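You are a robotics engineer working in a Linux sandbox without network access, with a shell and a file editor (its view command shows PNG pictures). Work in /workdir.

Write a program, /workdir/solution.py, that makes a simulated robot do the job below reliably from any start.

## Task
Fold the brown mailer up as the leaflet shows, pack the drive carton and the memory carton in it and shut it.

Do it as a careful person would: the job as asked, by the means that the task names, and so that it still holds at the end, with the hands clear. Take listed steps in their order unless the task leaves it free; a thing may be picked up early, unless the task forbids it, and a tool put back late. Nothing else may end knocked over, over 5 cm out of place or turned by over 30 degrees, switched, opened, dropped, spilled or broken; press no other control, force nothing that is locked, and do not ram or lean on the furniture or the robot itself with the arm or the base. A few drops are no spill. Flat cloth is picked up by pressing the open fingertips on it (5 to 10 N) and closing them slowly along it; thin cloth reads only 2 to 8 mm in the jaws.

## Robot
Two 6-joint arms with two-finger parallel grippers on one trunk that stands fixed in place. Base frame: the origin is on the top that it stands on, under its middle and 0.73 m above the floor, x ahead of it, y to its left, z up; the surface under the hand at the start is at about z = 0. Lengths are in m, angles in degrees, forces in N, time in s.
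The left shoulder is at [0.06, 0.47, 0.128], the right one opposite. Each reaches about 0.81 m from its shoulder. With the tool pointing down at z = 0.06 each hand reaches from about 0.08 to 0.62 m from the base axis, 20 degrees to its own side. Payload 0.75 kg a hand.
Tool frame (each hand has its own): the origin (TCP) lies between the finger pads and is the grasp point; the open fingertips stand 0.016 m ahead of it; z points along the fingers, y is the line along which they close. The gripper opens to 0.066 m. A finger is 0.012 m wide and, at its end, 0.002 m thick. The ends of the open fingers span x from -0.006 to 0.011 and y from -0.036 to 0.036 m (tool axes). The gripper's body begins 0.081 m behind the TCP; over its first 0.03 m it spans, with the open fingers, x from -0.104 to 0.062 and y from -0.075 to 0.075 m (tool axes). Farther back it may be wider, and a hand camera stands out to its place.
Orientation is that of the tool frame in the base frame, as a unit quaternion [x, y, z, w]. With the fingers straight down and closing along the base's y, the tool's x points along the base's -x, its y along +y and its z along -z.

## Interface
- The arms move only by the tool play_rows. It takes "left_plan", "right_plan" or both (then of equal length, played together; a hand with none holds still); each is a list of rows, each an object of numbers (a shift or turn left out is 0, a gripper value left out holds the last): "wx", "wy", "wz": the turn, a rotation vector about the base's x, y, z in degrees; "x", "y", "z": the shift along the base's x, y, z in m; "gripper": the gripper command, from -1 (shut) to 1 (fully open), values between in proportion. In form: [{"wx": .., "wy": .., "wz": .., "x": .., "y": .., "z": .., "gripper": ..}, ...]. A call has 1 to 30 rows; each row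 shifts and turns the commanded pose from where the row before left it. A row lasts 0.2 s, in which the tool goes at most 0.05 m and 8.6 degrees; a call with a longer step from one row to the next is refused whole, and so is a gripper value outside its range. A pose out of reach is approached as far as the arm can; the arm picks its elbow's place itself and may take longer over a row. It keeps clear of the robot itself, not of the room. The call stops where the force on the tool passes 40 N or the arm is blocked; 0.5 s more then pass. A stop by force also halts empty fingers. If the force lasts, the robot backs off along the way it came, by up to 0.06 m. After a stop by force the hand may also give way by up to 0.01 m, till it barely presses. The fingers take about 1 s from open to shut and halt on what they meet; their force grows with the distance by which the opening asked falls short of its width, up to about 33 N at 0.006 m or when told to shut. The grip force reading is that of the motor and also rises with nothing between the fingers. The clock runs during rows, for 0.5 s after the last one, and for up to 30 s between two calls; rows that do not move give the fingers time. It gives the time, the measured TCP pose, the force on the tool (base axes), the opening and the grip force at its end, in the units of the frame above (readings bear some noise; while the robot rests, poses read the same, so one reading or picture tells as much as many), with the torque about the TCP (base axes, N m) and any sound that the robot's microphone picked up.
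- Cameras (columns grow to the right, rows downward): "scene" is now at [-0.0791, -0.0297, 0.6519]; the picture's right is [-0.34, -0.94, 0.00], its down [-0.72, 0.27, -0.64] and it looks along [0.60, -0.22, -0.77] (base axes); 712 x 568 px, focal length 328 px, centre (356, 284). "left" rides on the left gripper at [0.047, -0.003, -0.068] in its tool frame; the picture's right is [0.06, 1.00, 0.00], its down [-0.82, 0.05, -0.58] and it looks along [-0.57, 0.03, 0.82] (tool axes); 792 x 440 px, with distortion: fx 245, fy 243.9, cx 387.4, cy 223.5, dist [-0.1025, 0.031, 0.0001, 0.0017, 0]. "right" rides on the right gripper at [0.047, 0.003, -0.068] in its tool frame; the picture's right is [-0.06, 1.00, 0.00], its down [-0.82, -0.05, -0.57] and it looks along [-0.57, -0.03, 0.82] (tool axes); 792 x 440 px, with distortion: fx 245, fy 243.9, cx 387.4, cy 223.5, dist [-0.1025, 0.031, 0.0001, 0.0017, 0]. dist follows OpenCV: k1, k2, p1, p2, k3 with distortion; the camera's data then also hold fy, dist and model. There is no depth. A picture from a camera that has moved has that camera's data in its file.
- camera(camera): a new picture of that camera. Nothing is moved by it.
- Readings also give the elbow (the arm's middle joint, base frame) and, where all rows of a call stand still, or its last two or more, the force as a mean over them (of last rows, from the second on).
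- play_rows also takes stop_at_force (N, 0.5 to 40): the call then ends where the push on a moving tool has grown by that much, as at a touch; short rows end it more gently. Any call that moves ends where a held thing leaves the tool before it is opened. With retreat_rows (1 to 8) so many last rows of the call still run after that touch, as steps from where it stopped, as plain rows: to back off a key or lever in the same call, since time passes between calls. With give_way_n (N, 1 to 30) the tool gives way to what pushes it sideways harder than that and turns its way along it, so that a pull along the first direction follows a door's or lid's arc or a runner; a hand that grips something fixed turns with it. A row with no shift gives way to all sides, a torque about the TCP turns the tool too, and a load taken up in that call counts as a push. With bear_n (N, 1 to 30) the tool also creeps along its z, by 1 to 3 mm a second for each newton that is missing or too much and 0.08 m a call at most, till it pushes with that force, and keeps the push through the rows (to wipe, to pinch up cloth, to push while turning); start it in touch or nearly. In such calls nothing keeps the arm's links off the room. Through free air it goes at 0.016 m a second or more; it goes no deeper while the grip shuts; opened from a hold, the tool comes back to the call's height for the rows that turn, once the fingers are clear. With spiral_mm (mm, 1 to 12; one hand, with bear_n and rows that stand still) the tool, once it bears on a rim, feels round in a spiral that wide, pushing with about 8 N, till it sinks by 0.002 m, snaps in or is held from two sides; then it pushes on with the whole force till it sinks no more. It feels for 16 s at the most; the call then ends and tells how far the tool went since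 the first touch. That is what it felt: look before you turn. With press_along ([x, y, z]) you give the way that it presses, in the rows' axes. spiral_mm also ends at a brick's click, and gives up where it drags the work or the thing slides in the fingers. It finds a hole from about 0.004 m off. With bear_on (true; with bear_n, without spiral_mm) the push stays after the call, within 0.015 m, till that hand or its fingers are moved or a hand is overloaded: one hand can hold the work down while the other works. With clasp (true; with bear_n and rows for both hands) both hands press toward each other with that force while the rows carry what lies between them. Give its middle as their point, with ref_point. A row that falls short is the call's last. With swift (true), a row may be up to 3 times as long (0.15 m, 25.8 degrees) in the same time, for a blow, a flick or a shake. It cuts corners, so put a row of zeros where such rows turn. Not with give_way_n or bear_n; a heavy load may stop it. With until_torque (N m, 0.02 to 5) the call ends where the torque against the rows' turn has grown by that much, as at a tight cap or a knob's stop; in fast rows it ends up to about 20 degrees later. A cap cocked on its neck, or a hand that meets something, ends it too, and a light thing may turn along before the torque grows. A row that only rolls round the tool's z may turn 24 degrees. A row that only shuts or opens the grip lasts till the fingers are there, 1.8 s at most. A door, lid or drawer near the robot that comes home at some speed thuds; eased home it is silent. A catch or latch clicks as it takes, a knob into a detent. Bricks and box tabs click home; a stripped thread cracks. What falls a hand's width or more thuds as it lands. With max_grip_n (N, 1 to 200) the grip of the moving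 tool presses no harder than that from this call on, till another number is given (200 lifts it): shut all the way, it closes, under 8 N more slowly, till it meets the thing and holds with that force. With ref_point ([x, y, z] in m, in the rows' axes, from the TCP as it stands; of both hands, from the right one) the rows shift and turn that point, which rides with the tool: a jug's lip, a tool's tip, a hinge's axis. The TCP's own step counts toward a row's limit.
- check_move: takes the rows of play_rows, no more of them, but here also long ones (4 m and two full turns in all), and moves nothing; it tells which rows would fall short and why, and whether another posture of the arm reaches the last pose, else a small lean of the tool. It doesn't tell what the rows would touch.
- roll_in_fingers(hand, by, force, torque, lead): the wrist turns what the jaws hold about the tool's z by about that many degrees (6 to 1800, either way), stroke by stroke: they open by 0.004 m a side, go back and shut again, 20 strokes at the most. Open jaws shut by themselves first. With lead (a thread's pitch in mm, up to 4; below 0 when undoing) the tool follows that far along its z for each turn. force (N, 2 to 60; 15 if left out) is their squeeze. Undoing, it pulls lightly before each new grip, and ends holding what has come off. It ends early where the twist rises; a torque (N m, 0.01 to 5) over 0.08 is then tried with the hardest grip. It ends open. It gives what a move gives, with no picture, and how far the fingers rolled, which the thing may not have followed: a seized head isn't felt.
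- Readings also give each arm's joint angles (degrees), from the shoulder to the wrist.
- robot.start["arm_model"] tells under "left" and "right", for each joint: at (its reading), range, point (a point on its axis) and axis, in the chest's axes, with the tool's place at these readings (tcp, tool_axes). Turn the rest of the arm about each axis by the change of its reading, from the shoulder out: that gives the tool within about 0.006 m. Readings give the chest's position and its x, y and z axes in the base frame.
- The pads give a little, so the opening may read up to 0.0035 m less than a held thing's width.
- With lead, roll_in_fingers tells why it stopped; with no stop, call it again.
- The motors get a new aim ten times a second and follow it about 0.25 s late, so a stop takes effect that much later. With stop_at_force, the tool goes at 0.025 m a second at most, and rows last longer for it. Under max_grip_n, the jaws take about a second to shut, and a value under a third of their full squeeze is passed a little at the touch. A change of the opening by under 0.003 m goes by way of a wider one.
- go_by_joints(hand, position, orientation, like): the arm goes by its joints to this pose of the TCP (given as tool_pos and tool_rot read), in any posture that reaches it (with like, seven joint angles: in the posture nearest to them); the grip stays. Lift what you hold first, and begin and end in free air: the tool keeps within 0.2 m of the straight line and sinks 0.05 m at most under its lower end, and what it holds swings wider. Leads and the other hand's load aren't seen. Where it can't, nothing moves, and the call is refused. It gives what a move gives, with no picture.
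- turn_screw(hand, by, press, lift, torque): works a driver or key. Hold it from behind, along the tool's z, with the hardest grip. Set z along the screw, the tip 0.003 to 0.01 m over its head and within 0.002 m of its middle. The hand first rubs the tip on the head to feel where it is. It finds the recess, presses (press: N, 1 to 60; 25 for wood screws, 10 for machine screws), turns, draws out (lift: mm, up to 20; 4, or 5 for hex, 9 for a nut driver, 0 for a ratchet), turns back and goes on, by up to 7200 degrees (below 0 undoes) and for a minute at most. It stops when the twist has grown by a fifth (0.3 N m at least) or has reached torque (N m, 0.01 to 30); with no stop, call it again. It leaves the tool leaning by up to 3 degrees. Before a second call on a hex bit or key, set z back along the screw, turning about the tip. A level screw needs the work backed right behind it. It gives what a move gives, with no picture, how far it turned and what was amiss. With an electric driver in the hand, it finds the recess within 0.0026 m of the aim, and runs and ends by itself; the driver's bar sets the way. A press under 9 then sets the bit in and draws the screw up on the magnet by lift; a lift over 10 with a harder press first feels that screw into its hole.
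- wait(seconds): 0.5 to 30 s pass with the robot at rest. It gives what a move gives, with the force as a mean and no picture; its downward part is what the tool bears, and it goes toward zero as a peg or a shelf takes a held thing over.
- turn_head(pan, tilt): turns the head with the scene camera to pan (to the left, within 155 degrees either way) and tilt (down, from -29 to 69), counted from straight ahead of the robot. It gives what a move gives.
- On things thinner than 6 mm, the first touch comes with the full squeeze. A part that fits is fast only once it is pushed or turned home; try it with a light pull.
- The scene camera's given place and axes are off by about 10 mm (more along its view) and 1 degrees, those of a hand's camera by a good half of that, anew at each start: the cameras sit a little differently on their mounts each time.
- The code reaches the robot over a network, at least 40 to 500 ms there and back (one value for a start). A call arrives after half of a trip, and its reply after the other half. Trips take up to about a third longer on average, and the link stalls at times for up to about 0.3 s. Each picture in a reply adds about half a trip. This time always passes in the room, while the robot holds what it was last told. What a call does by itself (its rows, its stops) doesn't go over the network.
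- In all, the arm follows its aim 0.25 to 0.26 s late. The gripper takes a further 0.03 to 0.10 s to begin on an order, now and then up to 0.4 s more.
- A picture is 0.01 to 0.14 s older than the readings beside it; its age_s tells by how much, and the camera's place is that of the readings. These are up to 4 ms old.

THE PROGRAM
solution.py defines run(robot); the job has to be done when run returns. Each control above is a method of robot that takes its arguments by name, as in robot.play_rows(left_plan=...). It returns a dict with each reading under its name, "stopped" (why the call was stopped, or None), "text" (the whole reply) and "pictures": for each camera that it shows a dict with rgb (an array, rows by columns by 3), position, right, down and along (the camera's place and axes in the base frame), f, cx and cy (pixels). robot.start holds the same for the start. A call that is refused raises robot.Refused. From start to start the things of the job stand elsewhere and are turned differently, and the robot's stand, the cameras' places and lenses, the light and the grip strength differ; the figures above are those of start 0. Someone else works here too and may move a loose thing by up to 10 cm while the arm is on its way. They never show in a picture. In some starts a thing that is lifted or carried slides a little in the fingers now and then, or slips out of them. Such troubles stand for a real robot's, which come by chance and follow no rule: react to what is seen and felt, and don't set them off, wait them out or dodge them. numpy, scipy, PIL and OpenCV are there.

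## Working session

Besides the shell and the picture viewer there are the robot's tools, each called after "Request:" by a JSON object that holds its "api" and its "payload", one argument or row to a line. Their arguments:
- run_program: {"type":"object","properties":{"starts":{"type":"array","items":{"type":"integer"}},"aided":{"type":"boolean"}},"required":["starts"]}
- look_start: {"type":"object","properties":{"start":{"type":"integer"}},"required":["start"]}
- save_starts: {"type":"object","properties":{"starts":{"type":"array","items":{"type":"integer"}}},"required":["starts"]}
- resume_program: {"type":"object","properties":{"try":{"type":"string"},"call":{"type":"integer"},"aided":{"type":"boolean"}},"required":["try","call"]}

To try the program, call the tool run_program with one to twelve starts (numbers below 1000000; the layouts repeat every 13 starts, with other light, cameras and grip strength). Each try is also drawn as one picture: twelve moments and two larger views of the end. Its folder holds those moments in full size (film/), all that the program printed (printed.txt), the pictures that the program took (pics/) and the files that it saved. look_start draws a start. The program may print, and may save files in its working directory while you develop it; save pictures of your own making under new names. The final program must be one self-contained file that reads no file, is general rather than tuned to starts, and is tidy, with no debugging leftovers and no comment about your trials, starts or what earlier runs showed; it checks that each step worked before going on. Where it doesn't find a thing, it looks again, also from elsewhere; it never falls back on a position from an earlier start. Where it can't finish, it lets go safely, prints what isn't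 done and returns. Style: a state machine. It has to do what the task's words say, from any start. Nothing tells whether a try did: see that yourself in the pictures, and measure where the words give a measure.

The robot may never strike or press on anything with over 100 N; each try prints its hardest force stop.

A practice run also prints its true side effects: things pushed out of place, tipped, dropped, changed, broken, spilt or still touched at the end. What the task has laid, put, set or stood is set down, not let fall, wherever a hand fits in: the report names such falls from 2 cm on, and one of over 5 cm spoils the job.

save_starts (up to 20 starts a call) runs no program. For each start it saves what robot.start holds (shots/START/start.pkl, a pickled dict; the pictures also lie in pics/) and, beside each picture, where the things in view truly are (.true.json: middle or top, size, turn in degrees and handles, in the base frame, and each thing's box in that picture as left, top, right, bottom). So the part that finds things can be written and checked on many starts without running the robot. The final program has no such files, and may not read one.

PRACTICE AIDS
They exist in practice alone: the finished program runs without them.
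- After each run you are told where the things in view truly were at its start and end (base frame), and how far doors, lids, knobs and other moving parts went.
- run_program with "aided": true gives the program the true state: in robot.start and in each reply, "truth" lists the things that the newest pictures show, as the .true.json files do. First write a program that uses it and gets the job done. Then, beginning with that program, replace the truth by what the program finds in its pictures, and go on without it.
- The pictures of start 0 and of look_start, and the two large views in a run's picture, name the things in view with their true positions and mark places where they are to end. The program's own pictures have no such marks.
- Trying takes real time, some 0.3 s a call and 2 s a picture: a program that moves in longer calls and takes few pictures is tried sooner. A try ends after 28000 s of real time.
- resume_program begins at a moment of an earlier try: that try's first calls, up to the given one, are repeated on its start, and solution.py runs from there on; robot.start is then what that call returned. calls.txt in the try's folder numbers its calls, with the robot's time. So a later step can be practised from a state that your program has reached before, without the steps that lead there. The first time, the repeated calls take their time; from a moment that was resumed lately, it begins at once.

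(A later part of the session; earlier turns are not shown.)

Request:
{"api": "run_program", "payload": {
  "starts": [8,10]
}}

```text
start 8: the program ran to its end; ended at 185 s after 165 calls; force stops 0; side effects: none; picture: runs/011_start8/film.png
truly, at the start (base frame, m): brown mailer middle [0.331, 0.002, 0.002], turned 82.0 degrees; drive carton middle [0.315, -0.391, 0.013], turned 81.0 degrees; brown mailer inside top [0.327, 0.003, 0.003], turned 82.0 degrees; memory carton middle [0.216, -0.375, 0.013], turned 81.0 degrees; order tray middle [0.266, -0.383, 0.006], turned 81.0 degrees; brown mailer right inner wall middle [0.357, 0.2, 0.002], turned to 0.0 degrees (shut 90.0, open 0.0); brown mailer left inner wall middle [0.304, -0.195, 0.002], turned to 0.0 degrees (shut 90.0, open 0.0); brown mailer left wall top middle [0.309, -0.161, 0.002], turned to 0.0 degrees (shut 90.0, open 0.0); brown mailer right wall top middle [0.353, 0.166, 0.002], turned to 0.0 degrees (shut 90.0, open 0.0); brown mailer left outer wall middle [0.313, -0.127, 0.002], turned to -0.0 degrees (shut 90.0, open 0.0); brown mailer right outer wall middle [0.348, 0.131, 0.002], turned to -0.0 degrees (shut 90.0, open 0.0); brown mailer left front ear middle [0.403, -0.13, 0.002], turned to -0.0 degrees (shut 90.0, open 0.0); brown mailer right front ear middle [0.435, 0.11, 0.002], turned to -0.0 degrees (shut 90.0, open 0.0); brown mailer right back ear middle [0.259, 0.134, 0.002], turned to 0.0 degrees (shut 90.0, open 0.0); brown mailer left back ear middle [0.226, -0.106, 0.002], turned to 0.0 degrees (shut 90.0, open 0.0)
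truly, at the end (base frame, m): brown mailer middle [0.331, 0.002, 0.002], turned 82.0 degrees; drive carton middle [0.315, -0.391, 0.013], turned 81.0 degrees; brown mailer inside top [0.327, 0.003, 0.003], turned 82.0 degrees; memory carton middle [0.216, -0.375, 0.013], turned 81.0 degrees; brown mailer left inner wall middle [0.304, -0.195, 0.002], turned to 0.0 degrees (shut 90.0, open 0.0); order tray middle [0.266, -0.383, 0.006], turned 81.0 degrees; brown mailer left wall top middle [0.309, -0.161, 0.002], turned to 0.0 degrees (shut 90.0, open 0.0); brown mailer right inner wall middle [0.357, 0.2, 0.002], turned to 0.0 degrees (shut 90.0, open 0.0); brown mailer right back ear middle [0.259, 0.134, 0.002], turned to 0.0 degrees (shut 90.0, open 0.0); brown mailer right wall top middle [0.353, 0.166, 0.002], turned to 0.0 degrees (shut 90.0, open 0.0); brown mailer left outer wall middle [0.313, -0.127, 0.002], turned to -0.0 degrees (shut 90.0, open 0.0); brown mailer right lid wing middle [0.167, 0.136, 0.002], turned to 0.0 degrees (shut 90.0, open 0.0); brown mailer left back ear middle [0.226, -0.106, 0.002], turned to 0.0 degrees (shut 90.0, open 0.0); brown mailer right outer wall middle [0.348, 0.131, 0.002], turned to -0.0 degrees (shut 90.0, open 0.0); brown mailer left front ear middle [0.403, -0.13, 0.002], turned to -0.0 degrees (shut 90.0, open 0.0); brown mailer left lid wing middle [0.138, -0.083, 0.002], turned to 0.0 degrees (shut 90.0, open 0.0)
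truly, parts that move: brown mailer right inner wall turns from 90 (shut) to 0 (open) degrees: 0 at the start, 0 to 0 on the way, 0 at the end; brown mailer left inner wall turns from 90 (shut) to 0 (open) degrees: 0 at the start, 0 to 0 on the way, 0 at the end; brown mailer left wall top turns from 90 (shut) to 0 (open) degrees: 0 at the start, 0 to 0 on the way, 0 at the end; brown mailer right wall top turns from 90 (shut) to 0 (open) degrees: 0 at the start, 0 to 0 on the way, 0 at the end; brown mailer left outer wall turns from 90 (shut) to 0 (open) degrees: -0 at the start, -0 to -0 on the way, -0 at the end; brown mailer right outer wall turns from 90 (shut) to 0 (open) degrees: -0 at the start, -0 to -0 on the way, -0 at the end; brown mailer left front ear turns from 90 (shut) to 0 (open) degrees: -0 at the start, -0 to -0 on the way, -0 at the end; brown mailer right front ear turns from 90 (shut) to 0 (open) degrees: -0 at the start, -0 to -0 on the way, -0 at the end

start 10: the program ran to its end; ended at 171 s after 165 calls; force stops 0; side effects: none; picture: runs/011_start10/film.png
truly, at the start (base frame, m): brown mailer middle [0.331, 0.054, 0.002], turned 88.0 degrees; drive carton middle [0.14, -0.302, 0.013], turned -94.0 degrees; brown mailer inside top [0.327, 0.054, 0.003], turned 88.0 degrees; memory carton middle [0.24, -0.309, 0.013], turned -94.0 degrees; brown mailer front wall middle [0.422, 0.05, 0.002], turned to -0.0 degrees (shut 90.0, open 0.0); brown mailer back wall middle [0.241, 0.058, 0.002], turned to -0.0 degrees (shut 90.0, open 0.0); brown mailer right outer wall middle [0.337, 0.184, 0.002], turned to -0.0 degrees (shut 90.0, open 0.0); brown mailer left outer wall middle [0.326, -0.076, 0.002],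 turned to -0.0 degrees (shut 90.0, open 0.0); brown mailer right front ear middle [0.426, 0.171, 0.002], turned to -0.0 degrees (shut 90.0, open 0.0); brown mailer left front ear middle [0.415, -0.071, 0.002], turned to -0.0 degrees (shut 90.0, open 0.0); brown mailer right back ear middle [0.248, 0.179, 0.002], turned to 0.0 degrees (shut 90.0, open 0.0); brown mailer left back ear middle [0.237, -0.063, 0.002], turned to 0.0 degrees (shut 90.0, open 0.0); brown mailer right wall top middle [0.339, 0.219, 0.002], turned to 0.0 degrees (shut 90.0, open 0.0); brown mailer left wall top middle [0.324, -0.111, 0.002], turned to 0.0 degrees (shut 90.0, open 0.0); brown mailer lid middle [0.152, 0.062, 0.002], turned to -0.0 degrees (shut 90.0, open 0.0); brown mailer left inner wall middle [0.323, -0.145, 0.002], turned to 0.0 degrees (shut 90.0, open 0.0)
truly, at the end (base frame, m): brown mailer middle [0.331, 0.054, 0.002], turned 88.0 degrees; drive carton middle [0.14, -0.302, 0.013], turned -94.0 degrees; brown mailer inside top [0.327, 0.054, 0.003], turned 88.0 degrees; memory carton middle [0.24, -0.309, 0.013], turned -94.0 degrees; order tray middle [0.19, -0.306, 0.006], turned -94.0 degrees; brown mailer right back ear middle [0.248, 0.179, 0.002], turned to 0.0 degrees (shut 90.0, open 0.0); brown mailer right inner wall middle [0.34, 0.253, 0.002], turned to 0.0 degrees (shut 90.0, open 0.0); brown mailer right wall top middle [0.339, 0.219, 0.002], turned to 0.0 degrees (shut 90.0, open 0.0); brown mailer right outer wall middle [0.337, 0.184, 0.002], turned to -0.0 degrees (shut 90.0, open 0.0); brown mailer right lid wing middle [0.156, 0.172, 0.002], turned to 0.0 degrees (shut 90.0, open 0.0); brown mailer left inner wall middle [0.323, -0.145, 0.002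], turned to 0.0 degrees (shut 90.0, open 0.0); brown mailer left wall top middle [0.324, -0.111, 0.002], turned to 0.0 degrees (shut 90.0, open 0.0); brown mailer right front ear middle [0.426, 0.171, 0.002], turned to -0.0 degrees (shut 90.0, open 0.0); brown mailer left back ear middle [0.237, -0.063, 0.002], turned to 0.0 degrees (shut 90.0, open 0.0); brown mailer back wall middle [0.241, 0.058, 0.002], turned to -0.0 degrees (shut 90.0, open 0.0); brown mailer left outer wall middle [0.326, -0.076, 0.002], turned to -0.0 degrees (shut 90.0, open 0.0)
truly, parts that move: brown mailer front wall turns from 90 (shut) to 0 (open) degrees: -0 at the start, -0 to -0 on the way, -0 at the end; brown mailer back wall turns from 90 (shut) to 0 (open) degrees: -0 at the start, -0 to -0 on the way, -0 at the end; brown mailer right outer wall turns from 90 (shut) to 0 (open) degrees: -0 at the start, -0 to -0 on the way, -0 at the end; brown mailer left outer wall turns from 90 (shut) to 0 (open) degrees: -0 at the start, -0 to -0 on the way, -0 at the end; brown mailer right front ear turns from 90 (shut) to 0 (open) degrees: -0 at the start, -0 to -0 on the way, -0 at the end; brown mailer left front ear turns from 90 (shut) to 0 (open) degrees: -0 at the start, -0 to -0 on the way, -0 at the end; brown mailer right back ear turns from 90 (shut) to 0 (open) degrees: 0 at the start, 0 to 0 on the way, 0 at the end; brown mailer left back ear turns from 90 (shut) to 0 (open) degrees: 0 at the start, 0 to 0 on the way, 0 at the end
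```

```bash
cd /workdir; ls; ls dev runs; cat dev/lib0.py
```

```text
dev
pics
runs
shots
solution.py
start0
dev:
an1.py
fit0.py
fit1.py
gen_cal.py
geo.py
kin.py
lg.sh
lib0.py
m.py
mk.sh
mos.npy
rect.py

runs:
002_start0
003_start0
004_start0
005_start8
006_start8
007_start8
008_start8
009_start8
010_start8
011_start10
011_start8
import numpy as np, json, pickle
from scipy.spatial.transform import Rotation as Rot
np.set_printoptions(precision=4,suppress=True,linewidth=200)
H=('left','right')
def frame(z,x):
    z=np.array(z,float); z/=np.linalg.norm(z); x=np.array(x,float); x-=z*(x@z); x/=np.linalg.norm(x)
    return np.c_[x,np.cross(z,x),z]
def rot(ax,deg):
    v=np.array({'x':(1,0,0),'y':(0,1,0),'z':(0,0,1)}[ax] if isinstance(ax,str) else ax,float)
    return Rot.from_rotvec(v/np.linalg.norm(v)*np.radians(deg)).as_matrix()
DOWN=frame((0,0,-1),(-1,0,0))
class Bot:
    def __init__(s,robot):
        s.robot=robot; s.r=robot.start; s.cmd={h:s.read(h) for h in H}; s.log=open('log.txt','w'); s.recs=[]
    def p(s,*a): print(*a,file=s.log,flush=True)
    def read(s,h): return np.array(s.r[h+'_tool_pos']),Rot.from_quat(s.r[h+'_tool_rot']).as_matrix()
    def rec(s,kind,r):
        s.recs.append((kind,{k:v for k,v in r.items() if k!='pictures'},{c:{k:v for k,v in p.items() if k!='rgb'} for c,p in r['pictures'].items()},dict(s.cmd)))
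        pickle.dump(s.recs,open('recs.pkl','wb'))
    def state(s,tag,hs=H):
        for h in hs:
            p,R=s.read(h); c,Rc=s.cmd[h]
            s.p(len(s.recs),tag,h,'pos',p,'err mm',((p-c)*1e3).round(1),'deg',np.degrees(Rot.from_matrix(R@Rc.T).as_rotvec()).round(1),'F',s.r[h+'_wrist_force'],'op',s.r[h+'_opening'],s.r['stopped'] or '', [l for l in s.r['text'].split('\n') if 'sound' in l or 'heard' in l] or '')
    def go(s,tag='',left=None,right=None,v=0.04,w=8,hold=0,grip={},**kw):
        paths={h:(t if isinstance(t,list) else [t]) for h,t in (('left',left),('right',right)) if t is not None}
        for h in grip: paths.setdefault(h,[s.cmd[h]])
        n=max(len(p) for p in paths.values()); rows={h:[] for h in paths}; cur={h:s.cmd[h] for h in paths}
        for i in range(n):
            d={}
            for h,pa in paths.items():
                p,R=pa[min(i,len(pa)-1)]; p=np.array(p,float); R=cur[h][1] if R is None else R
                d[h]=(p-cur[h][0],np.degrees(Rot.from_matrix(R@cur[h][1].T).as_rotvec())); cur[h]=(p,R)
            k=max(1,int(np.ceil(max(max(np.linalg.norm(a)/v,np.linalg.norm(b)/w) for a,b in d.values()))))
            for h,(a,b) in d.items(): rows[h]+=[dict(zip(('x','y','z','wx','wy','wz'),map(float,np.r_[a,b]/k))) for _ in range(k)]
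        for h in rows:
            rows[h]+=[{'x':0.0} for _ in range(hold)]
            if h in grip: rows[h][0]['gripper']=float(grip[h])
        N=len(next(iter(rows.values())))
        for i in range(0,N,30):
            s.r=s.robot.play_rows(**{h+'_plan':rows[h][i:i+30] for h in rows},**kw); s.rec('rows',s.r)
            if s.r['stopped']: break
        s.cmd.update(cur); s.state(tag,list(paths))
        if s.r['stopped']:
            for h in paths: s.cmd[h]=s.read(h)
        return s.r
    def joints(s,h,p,R,like=None):
        s.r=s.robot.go_by_joints(hand=h,position=list(map(float,p)),orientation=list(map(float,Rot.from_matrix(R).as_quat())),**({'like':like} if like else {}))
        s.cmd[h]=(np.array(p,float),R); s.rec('joints',s.r); s.state('joints',[h]); s.p('   q',s.r[h+'_joint angles'])
    def pic(s,*cams):
        for c in cams:
            r=s.robot.camera(camera=c); s.rec('pic',r); s.truth=r.get('truth',[])
            s.p(len(s.recs),'pic',c,{t['name'][13:]:t['now'] for t in s.truth if abs(t.get('now',0))>0.5},[(t['centre'],t['yaw'],t['tilt']) for t in s.truth if t['name']=='brown mailer'])
        return r['pictures'][c]
    def head(s,pan,tilt):
        s.r=s.robot.turn_head(pan=pan,tilt=tilt); s.rec('head',s.r)
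class Box:
    def __init__(s,x,y,deg): s.o=np.array([x,y,0.]); s.R=rot('z',deg)
    def __call__(s,x,y,z,R=None): return (s.o+s.R@[x,y,z],None if R is None else s.R@R)
TIP=np.array([0.002,0,0.016])
def tip(pose,off=TIP): return (pose[0]-pose[1]@off,pose[1])
def lean(az,el,roll='y'):
    a,e=np.radians([az,el]); z=np.array([np.cos(a)*np.cos(e),np.sin(a)*np.cos(e),-np.sin(e)]); side=np.array([-np.sin(a),np.cos(a),0])
    return {'y':frame(z,side),'-y':frame(z,-side),'x':frame(z,np.cross(side,z)),'-x':frame(z,-np.cross(side,z))}[roll]
def lowtip(R,half=0.034):
    low=np.array([0.002,half,0.016])
    return low*[1,-1,1] if (R@low)[2]>(R@(low*[1,-1,1]))[2] else low
def cs(a): return np.cos(np.radians(a)),np.sin(np.radians(a))
```

```bash
cd /workdir; cat dev/kin.py dev/fit0.py dev/fit1.py dev/gen_cal.py dev/m.py dev/mk.sh dev/lg.sh
```

```text
import numpy as np, pickle
from scipy.spatial.transform import Rotation as Rot
from scipy.optimize import least_squares
M=pickle.load(open('/workdir/shots/0/start.pkl','rb'))['arm_model']
CH=np.array([0,0,0.128])
IDX=[0,1,3,4,5,6]
def fk(h,q,allp=False):
    m=M[h]; R=np.eye(3); t=np.zeros(3); pts=[]
    for k,i in enumerate(IDX):
        a=np.array(m['axis'][i]); a/=np.linalg.norm(a); p=np.array(m['point'][i])+CH
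        pts.append(R@p+t)
        Ri=Rot.from_rotvec(a*np.radians(q[k]-m['at'][i])).as_matrix()
        t=R@(p-Ri@p)+t; R=R@Ri
    P=R@(np.array(m['tcp'])+CH)+t; RR=R@np.array(m['tool_axes']).T
    if allp: return P,RR,pts
    return P,RR
def lim(h): return np.array([M[h]['range'][i] for i in IDX])
def ik(h,p,R,q0=None):
    L=lim(h)
    if q0 is None: q0=[M[h]['at'][i] for i in IDX]
    def f(q):
        P,RR=fk(h,q); return np.r_[(P-p)*10,Rot.from_matrix(RR@R.T).as_rotvec()]
    s=least_squares(f,np.clip(q0,L[:,0]+.1,L[:,1]-.1),bounds=(L[:,0],L[:,1]))
    return s.x,np.linalg.norm(s.fun)
def frame(z,x):
    z=np.array(z,float); z/=np.linalg.norm(z); x=np.array(x,float); x-=z*(x@z); x/=np.linalg.norm(x)
    return np.c_[x,np.cross(z,x),z]
if __name__=='__main__':
    np.set_printoptions(precision=4,suppress=True)
    for h in ['left','right']:
        P,R,pts=fk(h,[0,0,90,0,0,0],True); print(h,P,'\n',R,'\n',np.array(pts))
    for p,z in [((0.10,-0.08,0.14),(-0.55,0.3,-0.8)),((0.06,-0.1,0.2),(-0.5,0.3,-0.8)),((0.03,-0.07,0.12),(-0.55,0.3,-0.75))]:
        R=frame(z,(0,0,-1)); q,e=ik('right',np.array(p),R); print(q,e,Rot.from_matrix(R).as_quat(), R@[-0.57,0,0.82], p+R@[0.047,0,-0.068])
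import numpy as np,cv2,json,glob,pickle
from scipy.spatial.transform import Rotation as Rot
from scipy.optimize import least_squares
from scipy.ndimage import map_coordinates
np.set_printoptions(precision=4,suppress=True,linewidth=200)
def load(f):
    c=json.load(open(f[:-4]+'.json')); c['rgb']=cv2.imread(f)[...,::-1].copy(); return c
def pose_of(c):
    R=np.c_[c['right'],c['down'],c['along']]; u,_,v=np.linalg.svd(R); return np.array(c['position']),u@v
def project(c,pose,P):
    d=(P-pose[0])@pose[1]; z=np.maximum(d[...,2],1e-3); x=d[...,0]/z; y=d[...,1]/z
    if 'dist' in c:
        k1,k2,p1,p2,k3=c['dist']; r=np.minimum(x*x+y*y,6); s=1+k1*r+k2*r*r+k3*r**3
        x,y=x*s+2*p1*x*y+p2*(r+2*x*x),y*s+p1*(r+2*y*y)+2*p2*x*y
    return np.stack([c['f']*x+c['cx'],c.get('fy',c['f'])*y+c['cy']],-1)
def sym(l): return l+[[(x,-y) for x,y in p] for p in l]
CRE=[[(.059,-.147),(.059,.147)],[(-.059,-.147),(-.059,.147)],[(-.122,-.087),(-.122,.087)],[(-.2363,-.084),(-.2363,.084)]]+sym([[(-.057,.098),(.057,.098)],[(-.055,.1645),(.055,.1645)],[(.062,.095),(.12,.095)],[(-.062,.095),(-.12,.095)],[(-.124,.0868),(-.232,.0868)]])
CRE[0]=[(.059,-.095),(.059,.095)];CRE[1]=[(-.059,-.095),(-.059,.095)]
def pieces(lines,step=.015,z=.003):
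    out=[]
    for l in lines:
        for a,b in zip(l[:-1],l[1:]):
            a=np.array([*a,z]);b=np.array([*b,z]); n=max(1,int(round(np.linalg.norm(b-a)/step)))
            out+=[(a+(b-a)*i/n,a+(b-a)*(i+1)/n) for i in range(n)]
    return np.array(out)
def prep(c):
    im=c['rgb'].astype(np.float32)+2; L=np.log(cv2.GaussianBlur(im[...,1]+im[...,0],(0,0),.6))
    s=cv2.GaussianBlur(im,(0,0),1.5); warm=(np.log(s[...,0]/s[...,2])>.25)&(s[...,0]>70)
    ok=cv2.erode(warm.astype(np.uint8),np.ones((5,5),np.uint8))
    return L,ok
def rect(c,pose,img,xr=(-.33,.16),yr=(-.27,.27),res=.001,z=.003):
    X,Y=np.meshgrid(np.arange(xr[1],xr[0],-res),np.arange(yr[1],yr[0],-res),indexing='ij')
    P=np.stack([X,Y,X*0+z],-1); uv=project(c,pose,P).astype(np.float32); uv[((P-pose[0])@pose[1])[...,2]<.02]=-10
    return cv2.remap(img,uv[...,0],uv[...,1],cv2.INTER_LINEAR)
def moved(pose,d): return pose[0]+d[:3],Rot.from_rotvec(d[3:]).as_matrix()@pose[1]
def measure(c,pose,S,L,ok,rng):
    t=np.linspace(.05,.95,10)[None,:,None]; uv=project(c,pose,S[:,:1]*(1-t)+S[:,1:]*t)
    d=uv[:,-1]-uv[:,0]; ln=np.linalg.norm(d,axis=1); n=np.c_[-d[:,1],d[:,0]]/ln[:,None].clip(1e-6)
    off=np.arange(-rng-3,rng+3.01,.5); pts=uv[:,:,None,:]+n[:,None,None,:]*off[None,None,:,None]
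    pr=map_coordinates(L,[pts[...,1],pts[...,0]],order=1).mean(1); good=map_coordinates(ok,[pts[...,1],pts[...,0]],order=0).min(1)
    r=(pr[:,12:]+pr[:,:-12])/2-pr[:,6:-6]-.3*abs(pr[:,12:]-pr[:,:-12]); r[(good[:,12:]*good[:,:-12])==0]=-1
    k=r.argmax(1); i=np.arange(len(k)); kk=k.clip(1,r.shape[1]-2); a,b,e=r[i,kk-1],r[i,kk],r[i,kk+1]
    o=off[6:-6][kk]+.5*(.5*(a-e)/np.minimum(a-2*b+e,-1e-6)).clip(-1,1)
    use=(k==kk)&(b>.012)&(a>-1)&(e>-1)&(ln>3)
    return use,uv.mean(1)+n*o[:,None],n
def fit(c,pose,S,rngs=(10,6,4,3,2)):
    L,ok=prep(c); p0=pose
    for rng in rngs:
        use,m,n=measure(c,pose,S,L,ok,rng); mid=S[use].mean(1)
        f=lambda d: np.r_[((project(c,moved(pose,d),mid)-m[use])*n[use]).sum(1),d[:3]*30,d[3:]*5]
        s=least_squares(f,np.zeros(6),loss='cauchy',f_scale=rng/4,x_scale=.01); pose=moved(pose,s.x)
    return pose,use.sum(),np.median(abs(s.fun[:-6]))
def coarse(c,pose,lines,rng=30):
    L,ok=prep(c); hp=np.clip(cv2.GaussianBlur(L,(0,0),3)-L,-.05,.05)*cv2.erode(ok,np.ones((7,7),np.uint8))
    A=rect(c,pose,hp.astype(np.float32)); best=(-1,)
    for a in np.arange(-6,6.1,1.5):
        T=np.zeros_like(A); cs,sn=np.cos(np.radians(a)),np.sin(np.radians(a))
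        for l in lines:
            p=np.array(l)@[[cs,sn],[-sn,cs]]; cv2.polylines(T,[np.int32(np.c_[.27-p[:,1],.16-p[:,0]]*16000)],False,1,1,cv2.LINE_8,4)
        T=cv2.GaussianBlur(T,(0,0),1.2); r=cv2.matchTemplate(np.pad(A,rng),T,cv2.TM_CCORR); _,v,_,loc=cv2.minMaxLoc(r)
        if v>best[0]: best=(v,a,-(loc[1]-rng)*.001,-(loc[0]-rng)*.001)
    _,a,dx,dy=best; R=Rot.from_euler('z',-a,degrees=True).as_matrix()
    return R@(pose[0]-[dx,dy,0]),R@pose[1]
def inbox(pose,b):
    R=Rot.from_euler('z',-b[2],degrees=True).as_matrix(); return R@(pose[0]-[b[0],b[1],0]),R@pose[1]
if __name__=='__main__':
    S=pieces(CRE); acc=0;w=0
    for n in '003_scene 014_right 016_right 018_right 021_right 023_right 027_left 030_left 032_left 034_left 037_left'.split():
        c=load(f'../runs/005_start8/pics/{n}.png'); p0=inbox(pose_of(c),(.331,.002,-7.7))
        p,k,e=fit(c,coarse(c,p0,CRE),S)
        print(n,k,round(e,2),((p[0]-p0[0])*1e3).round(1),np.degrees(Rot.from_matrix(p[1]@p0[1].T).as_rotvec()).round(1))
        if 'scene' in n: continue
        L,ok=prep(c); hp=(L-cv2.GaussianBlur(L,(0,0),5)).astype(np.float32); ok=cv2.erode(ok,np.ones((15,15),np.uint8))
        kw=dict(xr=(-.31,.14),yr=(-.25,.25),res=.00025)
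        X,Y=np.meshgrid(np.arange(.14,-.31,-.00025),np.arange(.25,-.25,-.00025),indexing='ij')
        W=rect(c,p,ok.astype(np.float32),**kw)/((X-p[0][0])**2+(Y-p[0][1])**2+p[0][2]**2)**5
        acc=acc+W*rect(c,p,hp,**kw); w=w+W
    np.save('mos.npy',acc/(w+1e-9))
from fit0 import *
OUT=sym([[(.122,.012),(.122,.095)],[(.120,.096),(.120,.124),(.105,.149),(.064,.149)],[(.0605,.096),(.0605,.149)],[(.056,.168),(.054,.230),(.044,.230)],[(.042,.2335),(.022,.2335)],[(.02,.230),(-.02,.230)],
 [(-.022,.2335),(-.042,.2335)],[(-.044,.230),(-.054,.230),(-.056,.168)],[(-.0605,.096),(-.0605,.149)],[(-.064,.149),(-.105,.149),(-.120,.124),(-.120,.096)],
 [(-.124,.092),(-.132,.111),(-.147,.127),(-.168,.141),(-.212,.141),(-.230,.088)],[(-.238,.082),(-.276,.082)],[(-.294,.064),(-.294,0)],[(.02,.0915),(.044,.0915)],[(-.02,.0915),(-.044,.0915)]])
if __name__=='__main__':
    S=pieces(CRE+OUT); ims=[]
    for n in '003_scene 014_right 016_right 018_right 021_right 023_right 027_left 030_left 032_left 034_left 037_left'.split():
        c=load(f'../runs/005_start8/pics/{n}.png'); p0=inbox(pose_of(c),(.331,.002,-7.7))
        p,k,e=fit(c,coarse(c,p0,CRE+OUT,40),S)
        print(n,k,round(e,2),((p[0]-p0[0])*1e3).round(1),np.degrees(Rot.from_matrix(p[1]@p0[1].T).as_rotvec()).round(1))
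        if n[:3] in('003','014','021','023'):
            L,ok=prep(c); hp=(L-cv2.GaussianBlur(L,(0,0),4)).astype(np.float32)
            im=cv2.cvtColor(np.clip(rect(c,p,hp,xr=(-.31,.14),yr=(-.25,.0),res=.0005)*1100+150,0,255).astype(np.uint8),cv2.COLOR_GRAY2BGR)
            for a,b in pieces(CRE+OUT,.004):
                u,v=int(round(-a[1]/.0005)),int(round((.14-a[0])/.0005))
                if u>=0: cv2.circle(im,(u,v),1,(0,0,255),-1)
            ims.append(im)
    cv2.imwrite('../pics/a.png',np.hstack(ims))
from kin import *
exec(open('lib0.py').read())
rng=np.random.default_rng(1)
out={}
for h,sg in (('left',1),('right',-1)):
    L=[]; q0=np.array([50,10,90,0,80,50.]); 
    while len(L)<36:
        p=np.array([rng.uniform(.15,.36),sg*rng.uniform(.0,.2),rng.uniform(.09,.2)])
        R=Rot.from_rotvec(np.radians([rng.uniform(-45,10)*sg,rng.uniform(-10,45),0])).as_matrix()@rot('z',rng.uniform(-50,50))@DOWN
        if rng.random()<.35 and L: p=L[-1][0]+rng.normal(0,.012,3); R=L[-1][1]
        q,e=ik(h,p,R,q0)
        look=R@[-.4,0,.9]; c=p+R@[.047,0,-.068]; hit=c+look*(-c[2]/look[2])
        if e<1e-4 and q[2]>35 and 20<q[4]<115 and abs(q[3])<80 and .15<hit[0]<.36 and abs(hit[1])<.12 and p[2]>.08: L.append((p,R))
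    out[h]=[(list(map(float,p)),list(map(float,Rot.from_matrix(R).as_quat()))) for p,R in L]
open('../solution.py','w').write(open('lib0.py').read()+f'''
P={out}
def run(robot):
    b=Bot(robot); b.head(0,60)
    b.go('a',left=((0.25,0.27,0.2),DOWN),right=((0.25,-0.27,0.2),DOWN)); b.pic('scene')
    for h in H:
        for i,(p,q) in enumerate(P[h]):
            b.go('m',**{{h:(p,Rot.from_quat(q).as_matrix())}},v=[0.04,0.015][i%2],w=[8,4][i%2]); b.pic(h)
        for g in (0,-0.5,-1,1):
            b.go('g',grip={{h:g}},hold=5); b.pic(h)
        b.go('a',**{{h:((0.25,0.27 if h=='left' else -0.27,0.2),DOWN)}})
''')
#!/usr/bin/env python3
"""montage: m.py run cols scale names...  (name may end in :x0,y0,x1,y1)"""
import sys,glob
from PIL import Image,ImageDraw
run=sorted(glob.glob('/workdir/runs/*'))[-1] if sys.argv[1]=='-' else glob.glob('/workdir/runs/%03d_*'%int(sys.argv[1]))[0]
cols=int(sys.argv[2]); sc=float(sys.argv[3]); ims=[]
allf=sorted(glob.glob(run+'/pics/*.png'))
for a in sys.argv[4:]:
    n,_,box=a.partition(':')
    if n[0] in 'slr' :
        cam={'s':'scene','l':'left','r':'right'}[n[0]]; fs=[f for f in allf if f.endswith(cam+'.png') and '/000_' not in f]
        if len(n)>1:
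            if '~' in n: i,j=n[1:].split('~'); fs=fs[int(i) if i else None:int(j) if j else None]
            else: fs=[fs[int(n[1:])]]
    else: fs=glob.glob(run+'/pics/%03d_*.png'%int(n))
    for f in fs:
        im=Image.open(f).convert('RGB')
        if box: im=im.crop(tuple(map(int,box.split(','))))
        im=im.resize((int(im.width*sc),int(im.height*sc)),Image.LANCZOS); ImageDraw.Draw(im).text((3,3),f.split('/')[-1][:-4],fill=(255,255,0)); ims.append(im)
w=max(i.width for i in ims); h=max(i.height for i in ims)
W=Image.new('RGB',(w*min(cols,len(ims)),h*((len(ims)+cols-1)//cols)))
for j,im in enumerate(ims): W.paste(im,(w*(j%cols),h*(j//cols)))
W.save('/workdir/pics/a.png'); print(W.size)
#!/bin/bash
cat /workdir/dev/lib0.py - > /workdir/solution.py
#!/bin/bash
d=$(ls -d /workdir/runs/* | tail -1); cat $d/log.txt | grep -E "${1:-.}" | sed "s/  */ /g; s/(the readings are from after the stop); the commanded pose is now the measured one//"; grep -A12 Traceback $d/printed.txt
```

```bash
cd /workdir; dev/m.py 11 2 1 s0 2>/dev/null; ls runs/011_start8/pics | head -5; ls runs/011_start8; python3 - <<'E'
from PIL import Image
import glob
fs=sorted(glob.glob('/workdir/runs/011_start8/pics/*.png'))
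print(len(fs))
a=Image.open([f for f in fs if 'scene' in f][-1]); print(a.size)
W=Image.new('RGB',(1584,568+440)); W.paste(a,(0,0))
W.paste(Image.open(fs[20]),(0,568)); W.paste(Image.open(fs[-3]),(792,568)); W.paste(Image.open(fs[-2]),(792,0))
W.save('/workdir/pics/a.png')
E
```

```text
(712, 568)
000_left.json
000_left.png
000_right.json
000_right.png
000_scene.json
calls.txt
film
film.png
log.txt
pics
printed.txt
recs.pkl
solution.py
84
(712, 568)
```

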